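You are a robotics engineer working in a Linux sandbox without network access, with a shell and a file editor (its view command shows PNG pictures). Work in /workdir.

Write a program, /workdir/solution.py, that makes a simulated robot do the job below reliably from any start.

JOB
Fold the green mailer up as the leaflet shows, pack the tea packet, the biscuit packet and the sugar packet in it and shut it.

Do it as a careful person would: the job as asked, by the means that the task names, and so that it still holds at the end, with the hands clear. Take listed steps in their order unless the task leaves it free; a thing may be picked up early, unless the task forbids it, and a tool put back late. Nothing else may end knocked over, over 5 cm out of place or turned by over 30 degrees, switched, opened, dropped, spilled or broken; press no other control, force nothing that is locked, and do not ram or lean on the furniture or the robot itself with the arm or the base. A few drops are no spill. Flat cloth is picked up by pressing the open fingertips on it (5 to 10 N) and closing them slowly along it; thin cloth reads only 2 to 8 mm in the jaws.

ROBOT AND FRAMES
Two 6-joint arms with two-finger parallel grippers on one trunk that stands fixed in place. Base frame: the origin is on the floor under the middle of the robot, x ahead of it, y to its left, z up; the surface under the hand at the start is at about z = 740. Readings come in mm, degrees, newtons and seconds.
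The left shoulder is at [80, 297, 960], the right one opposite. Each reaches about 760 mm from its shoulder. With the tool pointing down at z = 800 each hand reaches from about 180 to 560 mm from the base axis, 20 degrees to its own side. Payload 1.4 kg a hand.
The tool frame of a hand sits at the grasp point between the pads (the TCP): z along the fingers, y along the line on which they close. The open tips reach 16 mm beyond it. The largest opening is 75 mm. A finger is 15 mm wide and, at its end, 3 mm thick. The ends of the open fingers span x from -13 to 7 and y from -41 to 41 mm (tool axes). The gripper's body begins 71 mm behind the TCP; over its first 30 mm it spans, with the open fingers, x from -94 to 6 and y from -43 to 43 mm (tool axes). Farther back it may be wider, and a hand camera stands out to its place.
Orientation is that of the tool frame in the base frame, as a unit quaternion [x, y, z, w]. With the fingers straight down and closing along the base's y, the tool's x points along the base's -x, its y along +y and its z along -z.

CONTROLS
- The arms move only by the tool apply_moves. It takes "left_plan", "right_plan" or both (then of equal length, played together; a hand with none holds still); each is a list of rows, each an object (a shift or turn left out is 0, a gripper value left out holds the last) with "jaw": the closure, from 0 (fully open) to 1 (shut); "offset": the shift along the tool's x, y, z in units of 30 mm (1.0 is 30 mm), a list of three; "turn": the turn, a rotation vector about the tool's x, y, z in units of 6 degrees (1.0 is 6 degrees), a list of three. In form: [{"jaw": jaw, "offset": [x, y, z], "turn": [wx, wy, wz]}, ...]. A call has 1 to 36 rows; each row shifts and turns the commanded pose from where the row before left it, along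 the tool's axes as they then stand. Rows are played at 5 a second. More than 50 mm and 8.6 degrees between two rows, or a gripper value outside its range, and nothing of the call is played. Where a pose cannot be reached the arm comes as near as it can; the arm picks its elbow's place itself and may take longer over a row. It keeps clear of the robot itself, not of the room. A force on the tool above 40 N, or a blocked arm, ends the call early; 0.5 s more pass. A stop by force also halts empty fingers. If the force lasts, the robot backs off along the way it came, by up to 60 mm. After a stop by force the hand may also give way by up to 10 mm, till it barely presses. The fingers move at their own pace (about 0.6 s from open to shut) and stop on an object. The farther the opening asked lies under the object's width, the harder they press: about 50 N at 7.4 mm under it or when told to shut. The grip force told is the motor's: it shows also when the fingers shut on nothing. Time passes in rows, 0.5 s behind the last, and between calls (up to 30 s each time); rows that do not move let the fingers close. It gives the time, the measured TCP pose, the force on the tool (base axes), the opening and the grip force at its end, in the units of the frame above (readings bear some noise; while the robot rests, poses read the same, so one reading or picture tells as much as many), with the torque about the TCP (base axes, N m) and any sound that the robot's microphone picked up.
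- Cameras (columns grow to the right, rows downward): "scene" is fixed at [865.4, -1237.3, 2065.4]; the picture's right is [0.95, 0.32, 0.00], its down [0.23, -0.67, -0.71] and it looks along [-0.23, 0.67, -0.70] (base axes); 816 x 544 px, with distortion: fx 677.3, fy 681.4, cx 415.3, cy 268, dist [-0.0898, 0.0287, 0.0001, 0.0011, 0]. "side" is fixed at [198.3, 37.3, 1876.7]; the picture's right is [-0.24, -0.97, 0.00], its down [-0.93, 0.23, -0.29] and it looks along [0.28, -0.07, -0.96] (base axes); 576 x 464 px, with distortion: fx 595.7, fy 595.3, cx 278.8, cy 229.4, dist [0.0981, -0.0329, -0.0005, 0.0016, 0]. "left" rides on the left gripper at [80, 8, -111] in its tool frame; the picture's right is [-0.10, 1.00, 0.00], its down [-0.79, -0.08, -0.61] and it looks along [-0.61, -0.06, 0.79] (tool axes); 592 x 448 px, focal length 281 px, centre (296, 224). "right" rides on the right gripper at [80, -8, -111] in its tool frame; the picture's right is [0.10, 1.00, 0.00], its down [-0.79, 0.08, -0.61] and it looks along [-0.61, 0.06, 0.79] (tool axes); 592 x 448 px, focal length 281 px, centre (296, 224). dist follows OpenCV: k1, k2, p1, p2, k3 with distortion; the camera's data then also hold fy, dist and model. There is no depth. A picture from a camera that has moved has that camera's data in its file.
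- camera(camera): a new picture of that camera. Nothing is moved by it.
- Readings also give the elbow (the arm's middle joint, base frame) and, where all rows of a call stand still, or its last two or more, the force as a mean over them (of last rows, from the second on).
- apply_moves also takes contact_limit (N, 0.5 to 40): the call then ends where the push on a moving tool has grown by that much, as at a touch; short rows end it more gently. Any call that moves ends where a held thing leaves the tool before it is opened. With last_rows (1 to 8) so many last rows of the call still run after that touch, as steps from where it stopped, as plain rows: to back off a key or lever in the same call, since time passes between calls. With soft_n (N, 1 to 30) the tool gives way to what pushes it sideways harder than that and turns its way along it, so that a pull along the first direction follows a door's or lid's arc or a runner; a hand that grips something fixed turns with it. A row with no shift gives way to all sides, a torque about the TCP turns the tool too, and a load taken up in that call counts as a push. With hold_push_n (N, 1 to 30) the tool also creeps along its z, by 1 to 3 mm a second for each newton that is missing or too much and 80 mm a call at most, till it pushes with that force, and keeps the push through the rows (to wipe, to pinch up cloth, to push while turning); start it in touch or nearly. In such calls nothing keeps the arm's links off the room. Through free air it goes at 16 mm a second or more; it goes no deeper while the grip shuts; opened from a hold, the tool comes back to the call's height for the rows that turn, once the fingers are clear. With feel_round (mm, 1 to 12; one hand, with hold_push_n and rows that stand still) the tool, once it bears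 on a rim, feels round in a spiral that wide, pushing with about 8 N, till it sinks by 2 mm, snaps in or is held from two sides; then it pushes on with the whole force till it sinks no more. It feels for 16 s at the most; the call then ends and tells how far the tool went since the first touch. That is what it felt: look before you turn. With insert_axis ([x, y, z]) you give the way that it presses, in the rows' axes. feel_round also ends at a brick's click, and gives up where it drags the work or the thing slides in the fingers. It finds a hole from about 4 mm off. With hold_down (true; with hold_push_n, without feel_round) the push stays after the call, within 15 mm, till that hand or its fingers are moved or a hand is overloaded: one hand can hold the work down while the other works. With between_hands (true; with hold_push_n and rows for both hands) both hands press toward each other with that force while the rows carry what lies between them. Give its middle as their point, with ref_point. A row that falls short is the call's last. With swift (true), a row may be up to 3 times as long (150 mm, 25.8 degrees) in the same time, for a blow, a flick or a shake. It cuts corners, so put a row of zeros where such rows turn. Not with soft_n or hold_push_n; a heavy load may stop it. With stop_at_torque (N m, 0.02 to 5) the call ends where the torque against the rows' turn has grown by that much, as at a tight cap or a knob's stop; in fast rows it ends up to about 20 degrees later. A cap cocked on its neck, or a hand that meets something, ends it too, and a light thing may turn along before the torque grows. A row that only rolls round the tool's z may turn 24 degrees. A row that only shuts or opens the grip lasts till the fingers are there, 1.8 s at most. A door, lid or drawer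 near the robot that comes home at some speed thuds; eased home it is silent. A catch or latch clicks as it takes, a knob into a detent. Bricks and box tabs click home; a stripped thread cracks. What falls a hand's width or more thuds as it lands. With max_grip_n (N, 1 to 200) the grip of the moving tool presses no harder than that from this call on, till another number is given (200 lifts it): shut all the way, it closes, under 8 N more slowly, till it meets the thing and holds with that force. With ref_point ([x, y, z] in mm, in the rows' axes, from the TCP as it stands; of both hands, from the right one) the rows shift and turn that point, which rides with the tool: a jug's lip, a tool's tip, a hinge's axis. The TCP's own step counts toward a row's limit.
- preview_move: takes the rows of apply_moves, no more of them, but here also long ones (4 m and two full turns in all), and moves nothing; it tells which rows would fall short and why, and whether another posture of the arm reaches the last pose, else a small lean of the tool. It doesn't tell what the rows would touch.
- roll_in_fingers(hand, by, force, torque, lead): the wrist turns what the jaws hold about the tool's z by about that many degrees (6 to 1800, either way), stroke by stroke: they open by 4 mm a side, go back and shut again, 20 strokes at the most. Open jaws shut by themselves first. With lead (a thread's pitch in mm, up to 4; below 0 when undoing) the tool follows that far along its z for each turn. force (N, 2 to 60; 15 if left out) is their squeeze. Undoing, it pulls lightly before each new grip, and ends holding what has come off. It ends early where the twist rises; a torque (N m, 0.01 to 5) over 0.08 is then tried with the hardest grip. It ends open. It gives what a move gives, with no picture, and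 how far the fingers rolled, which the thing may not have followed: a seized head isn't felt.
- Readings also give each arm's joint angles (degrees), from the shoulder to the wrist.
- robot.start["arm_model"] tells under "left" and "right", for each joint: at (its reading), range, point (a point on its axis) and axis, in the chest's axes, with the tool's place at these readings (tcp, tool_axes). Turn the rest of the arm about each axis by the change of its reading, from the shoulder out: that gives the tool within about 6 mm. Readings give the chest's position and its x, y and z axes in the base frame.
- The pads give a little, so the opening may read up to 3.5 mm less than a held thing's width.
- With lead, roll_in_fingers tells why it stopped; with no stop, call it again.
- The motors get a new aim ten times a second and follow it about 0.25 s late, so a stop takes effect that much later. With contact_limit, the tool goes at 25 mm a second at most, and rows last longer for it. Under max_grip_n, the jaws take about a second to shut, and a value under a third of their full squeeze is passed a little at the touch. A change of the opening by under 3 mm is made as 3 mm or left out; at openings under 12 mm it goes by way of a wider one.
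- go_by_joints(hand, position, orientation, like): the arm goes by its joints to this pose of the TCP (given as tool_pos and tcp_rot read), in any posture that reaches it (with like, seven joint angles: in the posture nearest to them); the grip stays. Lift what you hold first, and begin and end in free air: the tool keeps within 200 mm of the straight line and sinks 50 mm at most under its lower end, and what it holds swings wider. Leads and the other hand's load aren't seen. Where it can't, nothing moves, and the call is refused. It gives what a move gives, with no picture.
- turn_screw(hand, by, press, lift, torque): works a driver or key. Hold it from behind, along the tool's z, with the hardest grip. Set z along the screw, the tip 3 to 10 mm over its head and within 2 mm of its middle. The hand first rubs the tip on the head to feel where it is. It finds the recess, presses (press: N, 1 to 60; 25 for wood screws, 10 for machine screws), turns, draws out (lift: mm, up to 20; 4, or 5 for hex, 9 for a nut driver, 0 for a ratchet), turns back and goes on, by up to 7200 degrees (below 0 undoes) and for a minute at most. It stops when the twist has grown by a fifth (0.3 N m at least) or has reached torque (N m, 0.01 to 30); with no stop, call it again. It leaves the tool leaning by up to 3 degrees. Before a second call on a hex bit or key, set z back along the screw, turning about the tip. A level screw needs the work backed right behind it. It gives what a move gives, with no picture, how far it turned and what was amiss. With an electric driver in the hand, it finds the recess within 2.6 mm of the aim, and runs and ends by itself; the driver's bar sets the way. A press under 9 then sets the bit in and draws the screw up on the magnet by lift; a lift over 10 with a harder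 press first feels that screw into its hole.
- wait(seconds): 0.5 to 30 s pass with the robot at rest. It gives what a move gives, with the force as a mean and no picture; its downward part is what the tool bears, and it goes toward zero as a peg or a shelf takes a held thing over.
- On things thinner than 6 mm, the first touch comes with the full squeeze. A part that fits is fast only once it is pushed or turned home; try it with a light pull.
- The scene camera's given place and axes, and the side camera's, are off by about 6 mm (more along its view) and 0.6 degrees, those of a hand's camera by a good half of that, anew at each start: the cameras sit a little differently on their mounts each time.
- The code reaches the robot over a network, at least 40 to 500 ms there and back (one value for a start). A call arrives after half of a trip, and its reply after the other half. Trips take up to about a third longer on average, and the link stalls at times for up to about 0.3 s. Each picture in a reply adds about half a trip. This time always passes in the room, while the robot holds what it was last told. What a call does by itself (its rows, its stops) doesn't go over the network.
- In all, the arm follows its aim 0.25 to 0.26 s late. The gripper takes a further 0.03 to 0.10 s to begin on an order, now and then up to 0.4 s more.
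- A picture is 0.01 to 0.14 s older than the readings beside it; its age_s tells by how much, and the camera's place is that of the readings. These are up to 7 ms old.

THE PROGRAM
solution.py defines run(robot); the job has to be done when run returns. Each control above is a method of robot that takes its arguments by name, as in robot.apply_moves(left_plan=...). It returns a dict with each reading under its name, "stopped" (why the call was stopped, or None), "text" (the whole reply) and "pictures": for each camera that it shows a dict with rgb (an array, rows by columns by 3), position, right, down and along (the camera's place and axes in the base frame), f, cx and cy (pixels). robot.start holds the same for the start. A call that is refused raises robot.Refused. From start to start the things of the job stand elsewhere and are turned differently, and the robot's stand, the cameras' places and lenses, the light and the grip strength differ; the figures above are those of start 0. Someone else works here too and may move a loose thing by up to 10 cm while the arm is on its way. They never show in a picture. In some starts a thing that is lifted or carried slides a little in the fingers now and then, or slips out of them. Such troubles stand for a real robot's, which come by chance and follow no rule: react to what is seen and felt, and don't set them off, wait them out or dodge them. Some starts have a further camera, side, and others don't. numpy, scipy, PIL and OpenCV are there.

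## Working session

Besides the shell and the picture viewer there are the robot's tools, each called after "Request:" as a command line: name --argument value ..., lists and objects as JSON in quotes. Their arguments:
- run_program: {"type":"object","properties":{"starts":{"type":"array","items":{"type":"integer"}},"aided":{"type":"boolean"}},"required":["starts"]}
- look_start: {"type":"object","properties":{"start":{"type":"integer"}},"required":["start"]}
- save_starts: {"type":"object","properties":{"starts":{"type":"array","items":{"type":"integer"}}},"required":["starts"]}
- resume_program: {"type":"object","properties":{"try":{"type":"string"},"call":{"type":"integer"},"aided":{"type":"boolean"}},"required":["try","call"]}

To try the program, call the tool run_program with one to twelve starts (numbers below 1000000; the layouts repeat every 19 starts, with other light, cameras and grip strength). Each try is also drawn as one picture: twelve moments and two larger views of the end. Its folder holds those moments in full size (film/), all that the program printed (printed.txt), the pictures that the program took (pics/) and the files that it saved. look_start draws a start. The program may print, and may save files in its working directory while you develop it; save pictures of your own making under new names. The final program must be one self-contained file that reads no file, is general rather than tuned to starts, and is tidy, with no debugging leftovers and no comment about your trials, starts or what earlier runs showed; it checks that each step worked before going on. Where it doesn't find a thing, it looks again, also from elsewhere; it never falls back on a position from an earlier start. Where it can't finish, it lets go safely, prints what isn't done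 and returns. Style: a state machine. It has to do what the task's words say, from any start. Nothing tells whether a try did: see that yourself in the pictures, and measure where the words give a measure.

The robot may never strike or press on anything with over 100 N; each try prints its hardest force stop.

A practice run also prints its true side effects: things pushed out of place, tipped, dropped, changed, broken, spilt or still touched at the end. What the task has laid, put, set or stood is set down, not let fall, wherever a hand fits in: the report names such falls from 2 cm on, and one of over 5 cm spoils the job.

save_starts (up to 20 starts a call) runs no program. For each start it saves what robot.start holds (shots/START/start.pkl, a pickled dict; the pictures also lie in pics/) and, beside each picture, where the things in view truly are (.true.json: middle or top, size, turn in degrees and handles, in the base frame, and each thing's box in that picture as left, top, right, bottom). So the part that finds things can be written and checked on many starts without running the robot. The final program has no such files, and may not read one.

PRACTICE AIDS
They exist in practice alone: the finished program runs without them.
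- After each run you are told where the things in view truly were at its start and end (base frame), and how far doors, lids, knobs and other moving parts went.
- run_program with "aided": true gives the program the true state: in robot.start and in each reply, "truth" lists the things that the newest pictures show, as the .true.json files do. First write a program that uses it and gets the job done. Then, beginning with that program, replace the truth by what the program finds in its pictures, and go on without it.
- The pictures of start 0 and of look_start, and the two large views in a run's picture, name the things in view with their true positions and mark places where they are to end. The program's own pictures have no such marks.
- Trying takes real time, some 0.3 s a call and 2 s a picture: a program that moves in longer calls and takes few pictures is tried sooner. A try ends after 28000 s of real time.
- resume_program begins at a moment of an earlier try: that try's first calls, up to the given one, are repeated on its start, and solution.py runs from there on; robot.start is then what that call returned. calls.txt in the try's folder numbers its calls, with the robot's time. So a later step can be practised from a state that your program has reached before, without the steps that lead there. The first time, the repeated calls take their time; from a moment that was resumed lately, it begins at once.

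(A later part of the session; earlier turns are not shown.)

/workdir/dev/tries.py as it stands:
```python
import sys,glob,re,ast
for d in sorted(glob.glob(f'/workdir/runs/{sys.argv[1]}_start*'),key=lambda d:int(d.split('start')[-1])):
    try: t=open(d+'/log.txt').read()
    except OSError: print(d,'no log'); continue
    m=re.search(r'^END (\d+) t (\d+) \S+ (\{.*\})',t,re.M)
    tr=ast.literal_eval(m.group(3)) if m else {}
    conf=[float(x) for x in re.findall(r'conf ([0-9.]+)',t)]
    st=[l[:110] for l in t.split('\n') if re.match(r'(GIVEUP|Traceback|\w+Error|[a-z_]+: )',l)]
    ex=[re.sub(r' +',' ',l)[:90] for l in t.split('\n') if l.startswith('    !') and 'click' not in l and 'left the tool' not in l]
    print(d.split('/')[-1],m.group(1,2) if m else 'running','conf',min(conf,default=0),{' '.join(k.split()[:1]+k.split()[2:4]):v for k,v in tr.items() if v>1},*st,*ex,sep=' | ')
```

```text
truly, at the end (base frame, mm): green mailer middle [433.0, 15.0, 741.0], turned -94.0 degrees; tea packet middle [434.0, 18.0, 751.0], turned 176.0 degrees; biscuit packet middle [433.0, 17.0, 768.0], turned 177.0 degrees; sugar packet middle [439.0, 13.0, 784.0], turned 178.0 degrees; green mailer left wall top middle [439.0, 105.0, 815.0], turned to 89.9 degrees (shut 90.0, open 0.0); green mailer right wall top middle [427.0, -75.0, 815.0], turned to 90.3 degrees (shut 90.0, open 0.0); green mailer left front ear middle [406.0, 107.0, 777.0], turned to 89.5 degrees (shut 90.0, open 0.0); green mailer right front ear middle [394.0, -72.0, 777.0], turned to 89.5 degrees (shut 90.0, open 0.0); green mailer left outer wall middle [439.0, 109.0, 778.0], turned to 89.6 degrees (shut 90.0, open 0.0); green mailer left lid wing middle [440.0, 95.0, 785.0], turned to 94.7 degrees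 (shut 90.0, open 0.0); green mailer right outer wall middle [427.0, -78.0, 778.0], turned to 89.6 degrees (shut 90.0, open 0.0); green mailer left inner wall middle [439.0, 102.0, 779.0], turned to 89.5 degrees (shut 90.0, open 0.0); green mailer right inner wall middle [427.0, -71.0, 779.0], turned to 89.2 degrees (shut 90.0, open 0.0); green mailer right lid wing middle [430.0, -64.0, 785.0], turned to 96.2 degrees (shut 90.0, open 0.0); green mailer right back ear middle [459.0, -77.0, 776.0], turned to 89.5 degrees (shut 90.0, open 0.0); green mailer left back ear middle [471.0, 103.0, 776.0], turned to 89.5 degrees (shut 90.0, open 0.0)
truly, parts that move: green mailer left inner wall turns from 90 (shut) to 0 (open) degrees: 0 at the start, -0.1 to 99.8 on the way, 89.5 at the end; green mailer front wall turns from 90 (shut) to 0 (open) degrees: -0 at the start, -0 to 151 on the way, 89.4 at the end; green mailer right front ear turns from 90 (shut) to 0 (open) degrees: -0 at the start, -44.5 to 145.1 on the way, 89.5 at the end; green mailer left wall top turns from 90 (shut) to 0 (open) degrees: 0 at the start, -0.1 to 94.2 on the way, 89.9 at the end; green mailer left outer wall turns from 90 (shut) to 0 (open) degrees: -0 at the start, -0.4 to 90.4 on the way, 89.6 at the end; green mailer left front ear turns from 90 (shut) to 0 (open) degrees: -0 at the start, -44.1 to 144.9 on the way, 89.5 at the end; green mailer left back ear turns from 90 (shut) to 0 (open) degrees: 0 at the start, -24.7 to 150.4 on the way, 89.5 at the end; green mailer right outer wall turns from 90 (shut) to 0 (open) degrees: -0 at the start, -0.4 to 90.3 on the way, 89.6 at the end

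start 47: the program ran to its end; ended at 1130 s after 584 calls; force stops 0; side effects: none; picture: runs/093_start47/film.png
truly, at the start (base frame, mm): green mailer middle [453.0, 105.0, 741.0], turned -88.0 degrees; tea packet middle [661.0, 330.0, 748.0], turned 0.0 degrees; green mailer inside top [457.0, 105.0, 743.0], turned -88.0 degrees; biscuit packet middle [657.0, 435.0, 748.0], turned -176.0 degrees; sugar packet middle [408.0, -241.0, 748.0], turned 118.0 degrees; green mailer left front ear middle [356.0, 219.0, 741.0], turned to -0.0 degrees (shut 90.0, open 0.0); green mailer right front ear middle [362.0, -14.0, 741.0], turned to -0.0 degrees (shut 90.0, open 0.0); green mailer left outer wall middle [449.0, 235.0, 741.0], turned to -0.0 degrees (shut 90.0, open 0.0); green mailer front wall middle [358.0, 102.0, 741.0], turned to -0.0 degrees (shut 90.0, open 0.0); green mailer left wall top middle [448.0, 275.0, 741.0], turned to 0.0 degrees (shut 90.0, open 0.0); green mailer left inner wall middle [447.0, 314.0, 741.0], turned to 0.0 degrees (shut 90.0, open 0.0); green mailer right wall top middle [458.0, -65.0, 741.0], turned to 0.0 degrees (shut 90.0, open 0.0); green mailer right outer wall middle [457.0, -25.0, 741.0], turned to -0.0 degrees (shut 90.0, open 0.0); green mailer right inner wall middle [459.0, -104.0, 741.0], turned to 0.0 degrees (shut 90.0, open 0.0); green mailer left back ear middle [544.0, 224.0, 741.0], turned to 0.0 degrees (shut 90.0, open 0.0); green mailer back wall middle [549.0, 108.0, 741.0], turned to -0.0 degrees (shut 90.0, open 0.0)
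truly, at the end (base frame, mm): green mailer middle [417.0, 7.0, 741.0], turned -88.0 degrees; tea packet middle [421.0, 12.0, 751.0], turned 1.0 degrees; green mailer inside top [421.0, 8.0, 743.0], turned -88.0 degrees; biscuit packet middle [421.0, 16.0, 768.0], turned 180.0 degrees; sugar packet middle [422.0, 6.0, 784.0], turned 5.0 degrees; green mailer left wall top middle [414.0, 98.0, 815.0], turned to 89.9 degrees (shut 90.0, open 0.0); green mailer left lid wing middle [489.0, 119.0, 869.0], turned to 0.1 degrees (shut 90.0, open 0.0); green mailer right wall top middle [420.0, -83.0, 815.0], turned to 89.7 degrees (shut 90.0, open 0.0); green mailer right lid wing middle [479.0, -93.0, 875.0], turned to 42.3 degrees (shut 90.0, open 0.0); green mailer left front ear middle [381.0, 96.0, 777.0], turned to 89.5 degrees (shut 90.0, open 0.0); green mailer left outer wall middle [414.0, 101.0, 778.0], turned to 89.6 degrees (shut 90.0, open 0.0); green mailer right front ear middle [388.0, -84.0, 777.0], turned to 89.5 degrees (shut 90.0, open 0.0); green mailer left inner wall middle [414.0, 94.0, 779.0], turned to 89.5 degrees (shut 90.0, open 0.0); green mailer right outer wall middle [420.0, -86.0, 778.0], turned to 89.6 degrees (shut 90.0, open 0.0); green mailer right inner wall middle [420.0, -79.0, 779.0], turned to 89.7 degrees (shut 90.0, open 0.0); green mailer left back ear middle [446.0, 99.0, 776.0], turned to 89.5 degrees (shut 90.0, open 0.0)
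truly, parts that move: green mailer left front ear turns from 90 (shut) to 0 (open) degrees: -0 at the start, -49 to 152 on the way, 89.5 at the end; green mailer right front ear turns from 90 (shut) to 0 (open) degrees: -0 at the start, -46.7 to 144.4 on the way, 89.5 at the end; green mailer left outer wall turns from 90 (shut) to 0 (open) degrees: -0 at the start, -0.4 to 90.4 on the way, 89.6 at the end; green mailer front wall turns from 90 (shut) to 0 (open) degrees: -0 at the start, -0 to 152.3 on the way, 90 at the end; green mailer left wall top turns from 90 (shut) to 0 (open) degrees: 0 at the start, -0.1 to 97.4 on the way, 89.9 at the end; green mailer left inner wall turns from 90 (shut) to 0 (open) degrees: 0 at the start, -0.1 to 110.3 on the way, 89.5 at the end; green mailer right wall top turns from 90 (shut) to 0 (open) degrees: 0 at the start, 0 to 99.1 on the way, 89.7 at the end; green mailer right outer wall turns from 90 (shut) to 0 (open) degrees: -0 at the start, -0.5 to 90.4 on the way, 89.6 at the end

start 50: the program ran to its end; ended at 1287 s after 556 calls; force stops 0; side effects: none; picture: runs/093_start50/film.png
truly, at the start (base frame, mm): green mailer middle [408.0, 50.0, 741.0], turned -90.0 degrees; tea packet middle [303.0, 476.0, 748.0], turned 45.0 degrees; green mailer inside top [412.0, 50.0, 743.0], turned -90.0 degrees; biscuit packet middle [433.0, 354.0, 748.0], turned -27.0 degrees; sugar packet middle [297.0, -202.0, 748.0], turned -116.0 degrees; green mailer left inner wall middle [407.0, 259.0, 741.0], turned to 0.0 degrees (shut 90.0, open 0.0); green mailer right front ear middle [314.0, -67.0, 741.0], turned to -0.0 degrees (shut 90.0, open 0.0); green mailer left wall top middle [407.0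, 220.0, 741.0], turned to 0.0 degrees (shut 90.0, open 0.0); green mailer front wall middle [313.0, 49.0, 741.0], turned to -0.0 degrees (shut 90.0, open 0.0); green mailer left outer wall middle [407.0, 180.0, 741.0], turned to -0.0 degrees (shut 90.0, open 0.0); green mailer left front ear middle [313.0, 166.0, 741.0], turned to -0.0 degrees (shut 90.0, open 0.0); green mailer right outer wall middle [408.0, -80.0, 741.0], turned to -0.0 degrees (shut 90.0, open 0.0); green mailer right wall top middle [408.0, -120.0, 741.0], turned to 0.0 degrees (shut 90.0, open 0.0); green mailer left back ear middle [502.0, 166.0, 741.0], turned to 0.0 degrees (shut 90.0, open 0.0); green mailer right inner wall middle [408.0, -159.0, 741.0], turned to 0.0 degrees (shut 90.0, open 0.0); green mailer right back ear middle [502.0, -66.0, 741.0], turned to 0.0 degrees (shut 90.0, open 0.0)
truly, at the end (base frame, mm): green mailer middle [434.0, 9.0, 741.0], turned -91.0 degrees; tea packet middle [434.0, 9.0, 751.0], turned -2.0 degrees; green mailer inside top [438.0, 9.0, 743.0], turned -91.0 degrees; biscuit packet middle [435.0, 10.0, 768.0], turned -3.0 degrees; sugar packet middle [434.0, 9.0, 784.0], turned 178.0 degrees; green mailer left wall top middle [436.0, 99.0, 815.0], turned to 89.4 degrees (shut 90.0, open 0.0); green mailer right wall top middle [432.0, -81.0, 815.0], turned to 89.7 degrees (shut 90.0, open 0.0); green mailer left front ear middle [404.0, 100.0, 777.0], turned to 89.5 degrees (shut 90.0, open 0.0); green mailer right front ear middle [399.0, -81.0, 777.0], turned to 89.5 degrees (shut 90.0, open 0.0); green mailer left outer wall middle [436.0, 102.0, 778.0], turned to 89.6 degrees (shut 90.0, open 0.0); green mailer left lid wing middle [438.0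, 88.0, 785.0], turned to 95.6 degrees (shut 90.0, open 0.0); green mailer left inner wall middle [436.0, 95.0, 779.0], turned to 90.1 degrees (shut 90.0, open 0.0); green mailer right outer wall middle [432.0, -85.0, 778.0], turned to 89.6 degrees (shut 90.0, open 0.0); green mailer right lid wing middle [434.0, -71.0, 785.0], turned to 95.3 degrees (shut 90.0, open 0.0); green mailer right inner wall middle [432.0, -78.0, 779.0], turned to 89.7 degrees (shut 90.0, open 0.0); green mailer left back ear middle [468.0, 98.0, 776.0], turned to 89.5 degrees (shut 90.0, open 0.0)
truly, parts that move: green mailer left inner wall turns from 90 (shut) to 0 (open) degrees: 0 at the start, 0 to 109.6 on the way, 90.1 at the end; green mailer right front ear turns from 90 (shut) to 0 (open) degrees: -0 at the start, -48.2 to 143.9 on the way, 89.5 at the end; green mailer left wall top turns from 90 (shut) to 0 (open) degrees: 0 at the start, 0 to 97.3 on the way, 89.4 at the end; green mailer front wall turns from 90 (shut) to 0 (open) degrees: -0 at the start, -0 to 152.7 on the way, 89.4 at the end; green mailer left outer wall turns from 90 (shut) to 0 (open) degrees: -0 at the start, -0.3 to 90.4 on the way, 89.6 at the end; green mailer left front ear turns from 90 (shut) to 0 (open) degrees: -0 at the start, -50.3 to 147.1 on the way, 89.5 at the end; green mailer right outer wall turns from 90 (shut) to 0 (open) degrees: -0 at the start, -0.3 to 90.3 on the way, 89.6 at the end; green mailer right wall top turns from 90 (shut) to 0 (open) degrees: 0 at the start, 0 to 99.5 on the way, 89.7 at the end

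start 21: the program ran to its end; ended at 1112 s after 581 calls; force stops 0; side effects: none; picture: runs/093_start21/film.png
truly, at the start (base frame, mm): green mailer middle [407.0, 51.0, 741.0], turned -68.0 degrees; tea packet middle [541.0, 334.0, 748.0], turned 177.0 degrees; green mailer inside top [411.0, 52.0, 743.0], turned -68.0 degrees; biscuit packet middle [328.0, 374.0, 748.0], turned 165.0 degrees; sugar packet middle [301.0, -214.0, 748.0], turned 55.0 degrees; green mailer front wall middle [319.0, 15.0, 741.0], turned to -0.0 degrees (shut 90.0, open 0.0); green mailer right front ear middle [363.0, -92.0, 741.0], turned to -0.0 degrees (shut 90.0, open 0.0); green mailer left front ear middle [277.0, 124.0, 741.0], turned to -0.0 degrees (shut 90.0, open 0.0); green mailer left inner wall middle [330.0, 245.0, 741.0], turned to 0.0 degrees (shut 90.0, open 0.0); green mailer left wall top middle [344.0, 209.0, 741.0], turned to 0.0 degrees (shut 90.0, open 0.0); green mailer left outer wall middle [359.0, 172.0, 741.0], turned to -0.0 degrees (shut 90.0, open 0.0); green mailer left back ear middle [452.0, 194.0, 741.0], turned to 0.0 degrees (shut 90.0, open 0.0); green mailer right outer wall middle [456.0, -70.0, 741.0], turned to -0.0 degrees (shut 90.0, open 0.0); green mailer right wall top middle [470.0, -107.0, 741.0], turned to 0.0 degrees (shut 90.0, open 0.0); green mailer back wall middle [496.0, 86.0, 741.0], turned to -0.0 degrees (shut 90.0, open 0.0); green mailer right inner wall middle [485.0, -143.0, 741.0], turned to 0.0 degrees (shut 90.0, open 0.0)
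truly, at the end (base frame, mm): green mailer middle [414.0, 12.0, 741.0], turned -90.0 degrees; tea packet middle [418.0, 15.0, 751.0], turned 180.0 degrees; green mailer inside top [418.0, 12.0, 743.0], turned -90.0 degrees; biscuit packet middle [417.0, 15.0, 768.0], turned 178.0 degrees; sugar packet middle [418.0, 11.0, 784.0], turned 1.0 degrees; green mailer right lid wing middle [463.0, -92.0, 873.0], turned to 37.1 degrees (shut 90.0, open 0.0); green mailer left wall top middle [415.0, 102.0, 815.0], turned to 89.3 degrees (shut 90.0, open 0.0); green mailer left lid wing middle [480.0, 121.0, 871.0], turned to 0.1 degrees (shut 90.0, open 0.0); green mailer right wall top middle [414.0, -79.0, 815.0], turned to 90.3 degrees (shut 90.0, open 0.0); green mailer left front ear middle [382.0, 102.0, 777.0], turned to 89.5 degrees (shut 90.0, open 0.0); green mailer right front ear middle [381.0, -78.0, 777.0], turned to 89.5 degrees (shut 90.0, open 0.0); green mailer left outer wall middle [415.0, 105.0, 778.0], turned to 89.6 degrees (shut 90.0, open 0.0); green mailer left inner wall middle [414.0, 98.0, 779.0], turned to 90.2 degrees (shut 90.0, open 0.0); green mailer right outer wall middle [414.0, -82.0, 778.0], turned to 89.6 degrees (shut 90.0, open 0.0); green mailer right inner wall middle [414.0, -75.0, 779.0], turned to 89.1 degrees (shut 90.0, open 0.0); green mailer left back ear middle [447.0, 102.0, 776.0], turned to 89.5 degrees (shut 90.0, open 0.0)
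truly, parts that move: green mailer front wall turns from 90 (shut) to 0 (open) degrees: -0 at the start, -0 to 147 on the way, 89.7 at the end; green mailer right front ear turns from 90 (shut) to 0 (open) degrees: -0 at the start, -28.4 to 144.6 on the way, 89.5 at the end; green mailer left front ear turns from 90 (shut) to 0 (open) degrees: -0 at the start, -27.9 to 146 on the way, 89.5 at the end; green mailer left inner wall turns from 90 (shut) to 0 (open) degrees: 0 at the start, 0 to 111 on the way, 90.2 at the end; green mailer left wall top turns from 90 (shut) to 0 (open) degrees: 0 at the start, 0 to 97.3 on the way, 89.3 at the end; green mailer left outer wall turns from 90 (shut) to 0 (open) degrees: -0 at the start, -0.3 to 90.4 on the way, 89.6 at the end; green mailer left back ear turns from 90 (shut) to 0 (open) degrees: 0 at the start, -27.1 to 153.9 on the way, 89.5 at the end; green mailer right outer wall turns from 90 (shut) to 0 (open) degrees: -0 at the start, -0.4 to 90.3 on the way, 89.6 at the end

start 25: the program ran to its end; ended at 1460 s after 597 calls; force stops 0; side effects: none; picture: runs/093_start25/film.png
truly, at the start (base frame, mm): green mailer middle [455.0, -142.0, 741.0], turned 53.0 degrees; tea packet middle [333.0, 301.0, 748.0], turned -109.0 degrees; green mailer inside top [451.0, -139.0, 743.0], turned 53.0 degrees; biscuit packet middle [560.0, 150.0, 748.0], turned 126.0 degrees; sugar packet middle [343.0, -433.0, 748.0], turned -71.0 degrees; green mailer left back ear middle [309.0, -179.0, 741.0], turned to 0.0 degrees (shut 90.0, open 0.0); green mailer tuck flap middle [230.0, 25.0, 741.0], turned to -0.0 degrees (shut 90.0, open 0.0); green mailer left outer wall middle [377.0,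 -246.0, 741.0], turned to -0.0 degrees (shut 90.0, open 0.0); green mailer left wall top middle [353.0, -278.0, 741.0], turned to 0.0 degrees (shut 90.0, open 0.0); green mailer lid middle [303.0, -29.0, 741.0], turned to -0.0 degrees (shut 90.0, open 0.0); green mailer left inner wall middle [330.0, -309.0, 741.0], turned to 0.0 degrees (shut 90.0, open 0.0); green mailer right lid wing middle [368.0, 59.0, 741.0], turned to 0.0 degrees (shut 90.0, open 0.0); green mailer back wall middle [378.0, -85.0, 741.0], turned to -0.0 degrees (shut 90.0, open 0.0); green mailer left lid wing middle [237.0, -116.0, 741.0], turned to 0.0 degrees (shut 90.0, open 0.0); green mailer left front ear middle [460.0, -291.0, 741.0], turned to -0.0 degrees (shut 90.0, open 0.0); green mailer right back ear middle [449.0, 8.0, 741.0], turned to 0.0 degrees (shut 90.0, open 0.0)
truly, at the end (base frame, mm): green mailer middle [433.0, 12.0, 741.0], turned -92.0 degrees; tea packet middle [432.0, 17.0, 751.0], turned -5.0 degrees; biscuit packet middle [436.0, 18.0, 768.0], turned 176.0 degrees; sugar packet middle [436.0, 13.0, 784.0], turned 1.0 degrees; green mailer left wall top middle [435.0, 103.0, 815.0], turned to 89.3 degrees (shut 90.0, open 0.0); green mailer right wall top middle [430.0, -78.0, 815.0], turned to 90.0 degrees (shut 90.0, open 0.0); green mailer left front ear middle [403.0, 104.0, 777.0], turned to 89.5 degrees (shut 90.0, open 0.0); green mailer right front ear middle [397.0, -77.0, 777.0], turned to 89.5 degrees (shut 90.0, open 0.0); green mailer left outer wall middle [436.0, 106.0, 778.0], turned to 89.6 degrees (shut 90.0, open 0.0); green mailer left lid wing middle [437.0, 92.0, 785.0], turned to 94.8 degrees (shut 90.0, open 0.0); green mailer left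 inner wall middle [435.0, 99.0, 779.0], turned to 90.2 degrees (shut 90.0, open 0.0); green mailer right outer wall middle [430.0, -81.0, 778.0], turned to 89.6 degrees (shut 90.0, open 0.0); green mailer right inner wall middle [430.0, -74.0, 779.0], turned to 89.4 degrees (shut 90.0, open 0.0); green mailer right lid wing middle [432.0, -66.0, 785.0], turned to 96.9 degrees (shut 90.0, open 0.0); green mailer left back ear middle [467.0, 102.0, 776.0], turned to 89.5 degrees (shut 90.0, open 0.0); green mailer lid middle [433.0, 12.0, 812.0], turned to 91.4 degrees (shut 90.0, open 0.0)
truly, parts that move: green mailer left back ear turns from 90 (shut) to 0 (open) degrees: 0 at the start, -28.2 to 153.1 on the way, 89.5 at the end; green mailer tuck flap turns from 90 (shut) to 0 (open) degrees: -0 at the start, -0 to 114.4 on the way, 88.3 at the end; green mailer left outer wall turns from 90 (shut) to 0 (open) degrees: -0 at the start, -0.5 to 90.4 on the way, 89.6 at the end; green mailer left wall top turns from 90 (shut) to 0 (open) degrees: 0 at the start, -0.2 to 95.7 on the way, 89.3 at the end; green mailer lid turns from 90 (shut) to 0 (open) degrees: -0 at the start, -25.8 to 91.4 on the way, 91.4 at the end; green mailer left inner wall turns from 90 (shut) to 0 (open) degrees: 0 at the start, -0.2 to 109.1 on the way, 90.2 at the end; green mailer right lid wing turns from 90 (shut) to 0 (open) degrees: 0 at the start, -18 to 165.8 on the way, 96.9 at the end; green mailer back wall turns from 90 (shut) to 0 (open) degrees: -0 at the start, -0 to 147.3 on the way, 91 at the end

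start 26: the program ran to its end; ended at 1277 s after 583 calls; force stops 0; side effects: none; picture: runs/093_start26/film.png
truly, at the start (base frame, mm): green mailer middle [310.0, 3.0, 741.0], turned -91.0 degrees; tea packet middle [439.0, 266.0, 748.0], turned 176.0 degrees; green mailer inside top [314.0, 3.0, 743.0], turned -91.0 degrees; biscuit packet middle [388.0, 381.0, 748.0], turned 93.0 degrees; sugar packet middle [417.0, -380.0, 748.0], turned 7.0 degrees; green mailer left inner wall middle [314.0, 212.0, 741.0], turned to 0.0 degrees (shut 90.0, open 0.0); green mailer left wall top middle [313.0, 172.0, 741.0], turned to 0.0 degrees (shut 90.0, open 0.0); green mailer right outer wall middle [308.0, -127.0, 741.0], turned to -0.0 degrees (shut 90.0, open 0.0); green mailer right front ear middle [214.0, -112.0, 741.0], turned to -0.0 degrees (shut 90.0, open 0.0); green mailer left outer wall middle [313.0, 133.0, 741.0], turned to -0.0 degrees (shut 90.0, open 0.0); green mailer front wall middle [215.0, 4.0, 741.0], turned to -0.0 degrees (shut 90.0, open 0.0); green mailer right wall top middle [308.0, -167.0, 741.0], turned to 0.0 degrees (shut 90.0, open 0.0); green mailer left back ear middle [406.0, 117.0, 741.0], turned to 0.0 degrees (shut 90.0, open 0.0); green mailer right back ear middle [403.0, -115.0, 741.0], turned to 0.0 degrees (shut 90.0, open 0.0); green mailer right inner wall middle [307.0, -206.0, 741.0], turned to 0.0 degrees (shut 90.0, open 0.0); green mailer back wall middle [406.0, 1.0, 741.0], turned to -0.0 degrees (shut 90.0, open 0.0)
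truly, at the end (base frame, mm): green mailer middle [433.0, 7.0, 741.0], turned -92.0 degrees; green mailer inside top [437.0, 7.0, 743.0], turned -92.0 degrees; biscuit packet middle [436.0, 9.0, 768.0], turned -3.0 degrees; sugar packet middle [437.0, 6.0, 784.0], turned 0.0 degrees; green mailer left wall top middle [436.0, 97.0, 815.0], turned to 90.3 degrees (shut 90.0, open 0.0); green mailer right wall top middle [430.0, -83.0, 815.0], turned to 90.2 degrees (shut 90.0, open 0.0); green mailer left front ear middle [403.0, 98.0, 777.0], turned to 89.5 degrees (shut 90.0, open 0.0); green mailer right front ear middle [397.0, -82.0, 777.0], turned to 89.5 degrees (shut 90.0, open 0.0); green mailer left outer wall middle [436.0, 100.0, 778.0], turned to 89.6 degrees (shut 90.0, open 0.0); green mailer left lid wing middle [437.0, 87.0, 785.0], turned to 94.3 degrees (shut 90.0, open 0.0); green mailer left inner wall middle [436.0, 93.0, 779.0], turned to 89.1 degrees (shut 90.0, open 0.0); green mailer right outer wall middle [430.0, -87.0, 778.0], turned to 89.6 degrees (shut 90.0, open 0.0); green mailer right inner wall middle [430.0, -79.0, 779.0], turned to 89.2 degrees (shut 90.0, open 0.0); green mailer right lid wing middle [432.0, -72.0, 785.0], turned to 96.5 degrees (shut 90.0, open 0.0); green mailer left back ear middle [468.0, 96.0, 776.0], turned to 89.5 degrees (shut 90.0, open 0.0); green mailer lid middle [433.0, 7.0, 812.0], turned to 91.3 degrees (shut 90.0, open 0.0)
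truly, parts that move: green mailer left inner wall turns from 90 (shut) to 0 (open) degrees: 0 at the start, 0 to 99.7 on the way, 89.1 at the end; green mailer left wall top turns from 90 (shut) to 0 (open) degrees: 0 at the start, 0 to 97.3 on the way, 90.3 at the end; green mailer right outer wall turns from 90 (shut) to 0 (open) degrees: -0 at the start, -0.4 to 90.4 on the way, 89.6 at the end; green mailer right front ear turns from 90 (shut) to 0 (open) degrees: -0 at the start, -48.1 to 147.4 on the way, 89.5 at the end; green mailer left outer wall turns from 90 (shut) to 0 (open) degrees: -0 at the start, -0.5 to 90.4 on the way, 89.6 at the end; green mailer front wall turns from 90 (shut) to 0 (open) degrees: -0 at the start, -0 to 152.6 on the way, 89.3 at the end; green mailer right wall top turns from 90 (shut) to 0 (open) degrees: 0 at the start, 0 to 98.9 on the way, 90.2 at the end; green mailer left back ear turns from 90 (shut) to 0 (open) degrees: 0 at the start, -27.1 to 150.8 on the way, 89.5 at the end

start 29: the program ran to its end; ended at 1329 s after 673 calls; force stops 0; side effects: tp box lid is still touched; tp box flap is still touched; picture: runs/093_start29/film.png
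truly, at the start (base frame, mm): green mailer middle [375.0, -75.0, 741.0], turned -40.0 degrees; tea packet middle [237.0, 230.0, 748.0], turned 124.0 degrees; green mailer inside top [378.0, -72.0, 743.0], turned -40.0 degrees; biscuit packet middle [297.0, 353.0, 748.0], turned -77.0 degrees; sugar packet middle [269.0, -333.0, 748.0], turned -129.0 degrees; green mailer front wall middle [314.0, -148.0, 741.0], turned to 0.0 degrees (shut 90.0, open 0.0); green mailer right front ear middle [403.0, -222.0, 741.0], turned to -0.0 degrees (shut 90.0, open 0.0); green mailer right outer wall middle [475.0, -159.0, 741.0], turned to -0.0 degrees (shut 90.0, open 0.0); green mailer right wall top middle [505.0, -185.0, 741.0], turned to 0.0 degrees (shut 90.0, open 0.0); green mailer left front ear middle [226.0, -72.0, 741.0], turned to -0.0 degrees (shut 90.0, open 0.0); green mailer left inner wall middle [216.0, 60.0, 741.0], turned to 0.0 degrees (shut 90.0, open 0.0); green mailer left wall top middle [246.0, 35.0, 741.0], turned to 0.0 degrees (shut 90.0, open 0.0); green mailer left outer wall middle [276.0, 9.0, 741.0], turned to -0.0 degrees (shut 90.0, open 0.0); green mailer back wall middle [437.0, -2.0, 741.0], turned to -0.0 degrees (shut 90.0, open 0.0); green mailer right inner wall middle [535.0, -211.0, 741.0], turned to 0.0 degrees (shut 90.0, open 0.0); green mailer left back ear middle [348.0, 72.0, 741.0], turned to 0.0 degrees (shut 90.0, open 0.0)
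truly, at the end (base frame, mm): green mailer middle [277.0, -219.0, 848.0], turned 179.0 degrees; tea packet middle [289.0, -229.0, 853.0], turned -91.0 degrees; biscuit packet middle [335.0, -232.0, 829.0], turned -90.0 degrees; green mailer tuck flap middle [359.0, -251.0, 1006.0], turned to 112.5 degrees (shut 90.0, open 0.0); green mailer lid middle [337.0, -279.0, 966.0], turned to -4.6 degrees (shut 90.0, open 0.0); green mailer right lid wing middle [267.0, -250.0, 1004.0], turned to 94.3 degrees (shut 90.0, open 0.0); green mailer left lid wing middle [410.0, -254.0, 929.0], turned to 91.8 degrees (shut 90.0, open 0.0); green mailer right wall top middle [231.0, -215.0, 955.0], turned to 89.8 degrees (shut 90.0, open 0.0); green mailer back wall middle [294.0, -277.0, 883.0], turned to 89.6 degrees (shut 90.0, open 0.0); green mailer left wall top middle [391.0, -218.0, 871.0], turned to 89.4 degrees (shut 90.0, open 0.0); green mailer right back ear middle [213.0, -249.0, 922.0], turned to 89.5 degrees (shut 90.0, open 0.0); green mailer right inner wall middle [217.0, -216.0, 921.0], turned to 89.6 degrees (shut 90.0, open 0.0); green mailer right outer wall middle [211.0, -216.0, 924.0], turned to 89.6 degrees (shut 90.0, open 0.0); green mailer front wall middle [294.0, -159.0, 878.0], turned to 90.1 degrees (shut 90.0, open 0.0); green mailer right front ear middle [213.0, -184.0, 920.0], turned to 89.5 degrees (shut 90.0, open 0.0); green mailer left back ear middle [373.0, -252.0, 839.0], turned to 89.5 degrees (shut 90.0, open 0.0)
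truly, parts that move: green mailer front wall turns from 90 (shut) to 0 (open) degrees: 0 at the start, 0 to 152.7 on the way, 90.1 at the end; green mailer right front ear turns from 90 (shut) to 0 (open) degrees: -0 at the start, -46.6 to 142.7 on the way, 89.5 at the end; green mailer right outer wall turns from 90 (shut) to 0 (open) degrees: -0 at the start, -0.4 to 90.4 on the way, 89.6 at the end; green mailer right wall top turns from 90 (shut) to 0 (open) degrees: 0 at the start, 0 to 99 on the way, 89.8 at the end; green mailer left front ear turns from 90 (shut) to 0 (open) degrees: -0 at the start, -50.4 to 144.6 on the way, 89.5 at the end; green mailer left inner wall turns from 90 (shut) to 0 (open) degrees: 0 at the start, -0.1 to 110.8 on the way, 89.7 at the end; green mailer left wall top turns from 90 (shut) to 0 (open) degrees: 0 at the start, -0.1 to 98.2 on the way, 89.4 at the end; green mailer left outer wall turns from 90 (shut) to 0 (open) degrees: -0 at the start, -0.5 to 90.3 on the way, 89.6 at the end
```

```bash
cd /workdir; python3 dev/tries.py 093 | head -120; wc -l src/*.py
```

```text
093_start21 | ('581', '1112') | conf | 0.87 | {'put sugar packet': 2, 'slide mailer into': 3, 'fold right wing': 4} | GIVEUP wings GiveUp('could not fold the right wing in')
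093_start25 | ('597', '1459') | conf | 0.76 | {'move blank into': 5, 'slide mailer into': 2, 'fold right ears': 2}
093_start26 | ('583', '1276') | conf | 0.84 | {'move blank into': 4, 'slide mailer into': 2, 'fold right ears': 2}
093_start29 | ('673', '1329') | conf | 0.86 | {'put sugar packet': 2, 'move blank into': 2, 'slide mailer into': 3, 'fold right ears': 2, 'lock left side': 2} | Traceback (most recent call last): | ValueError: cannot reshape array of size 0 into shape (0,newaxis,2)
093_start37 | ('652', '1244') | conf | 0.86 | {'move blank into': 10, 'slide mailer into': 3, 'fold right ears': 2, 'fold right wing': 4} | GIVEUP wings GiveUp('could not fold the right wing in')
093_start38 | ('379', '798') | conf | 0.6 | {'move blank into': 2, 'slide mailer into': 3, 'go without stops': 3} | side_walls: stopped in row 12 (left hand): the held thing left the tool; the commanded pose is now the measure | side_walls: the fingers missed the wall | side_walls: a hand met something | GIVEUP side_walls Halt('a pose was out of reach') |  ! 371 right hand out of reach, approached as far as the arm can: row 1 (row 1: the arm wo |  ! 377 right hand out of reach, approached as far as the arm can: row 1 (row 1: the arm wo
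093_start39 | ('617', '1360') | conf | 0.84 | {'move blank into': 6, 'slide mailer into': 2, 'fold right ears': 2}
093_start41 | ('605', '1309') | conf | 0.86 | {'slide mailer into': 2, 'fold right ears': 2, 'lock left side': 2, 'fold right wing': 4} | side_walls: stopped in row 12 (left hand): the held thing left the tool; the commanded pose is now the measure | GIVEUP wings GiveUp('could not fold the right wing in')
093_start43 | ('608', '1280') | conf | 0.86 | {'move blank into': 6, 'slide mailer into': 3, 'fold right wing': 4} | GIVEUP wings GiveUp('could not fold the right wing in')
093_start46 | ('552', '1283') | conf | 0.85 | {'move blank into': 2, 'slide mailer into': 2}
093_start47 | ('584', '1130') | conf | 0.85 | {'move blank into': 2, 'slide mailer into': 3, 'fold right ears': 2, 'fold right wing': 4} | GIVEUP wings GiveUp('could not fold the right wing in')
093_start50 | ('556', '1286') | conf | 0.84 | {'move blank into': 2, 'slide mailer into': 2}
  259 src/a_base.py
  431 src/b_vision.py
  361 src/c_motion.py
  185 src/d_packets.py
  478 src/e_folding.py
  260 src/f_machine.py
 1974 total
```

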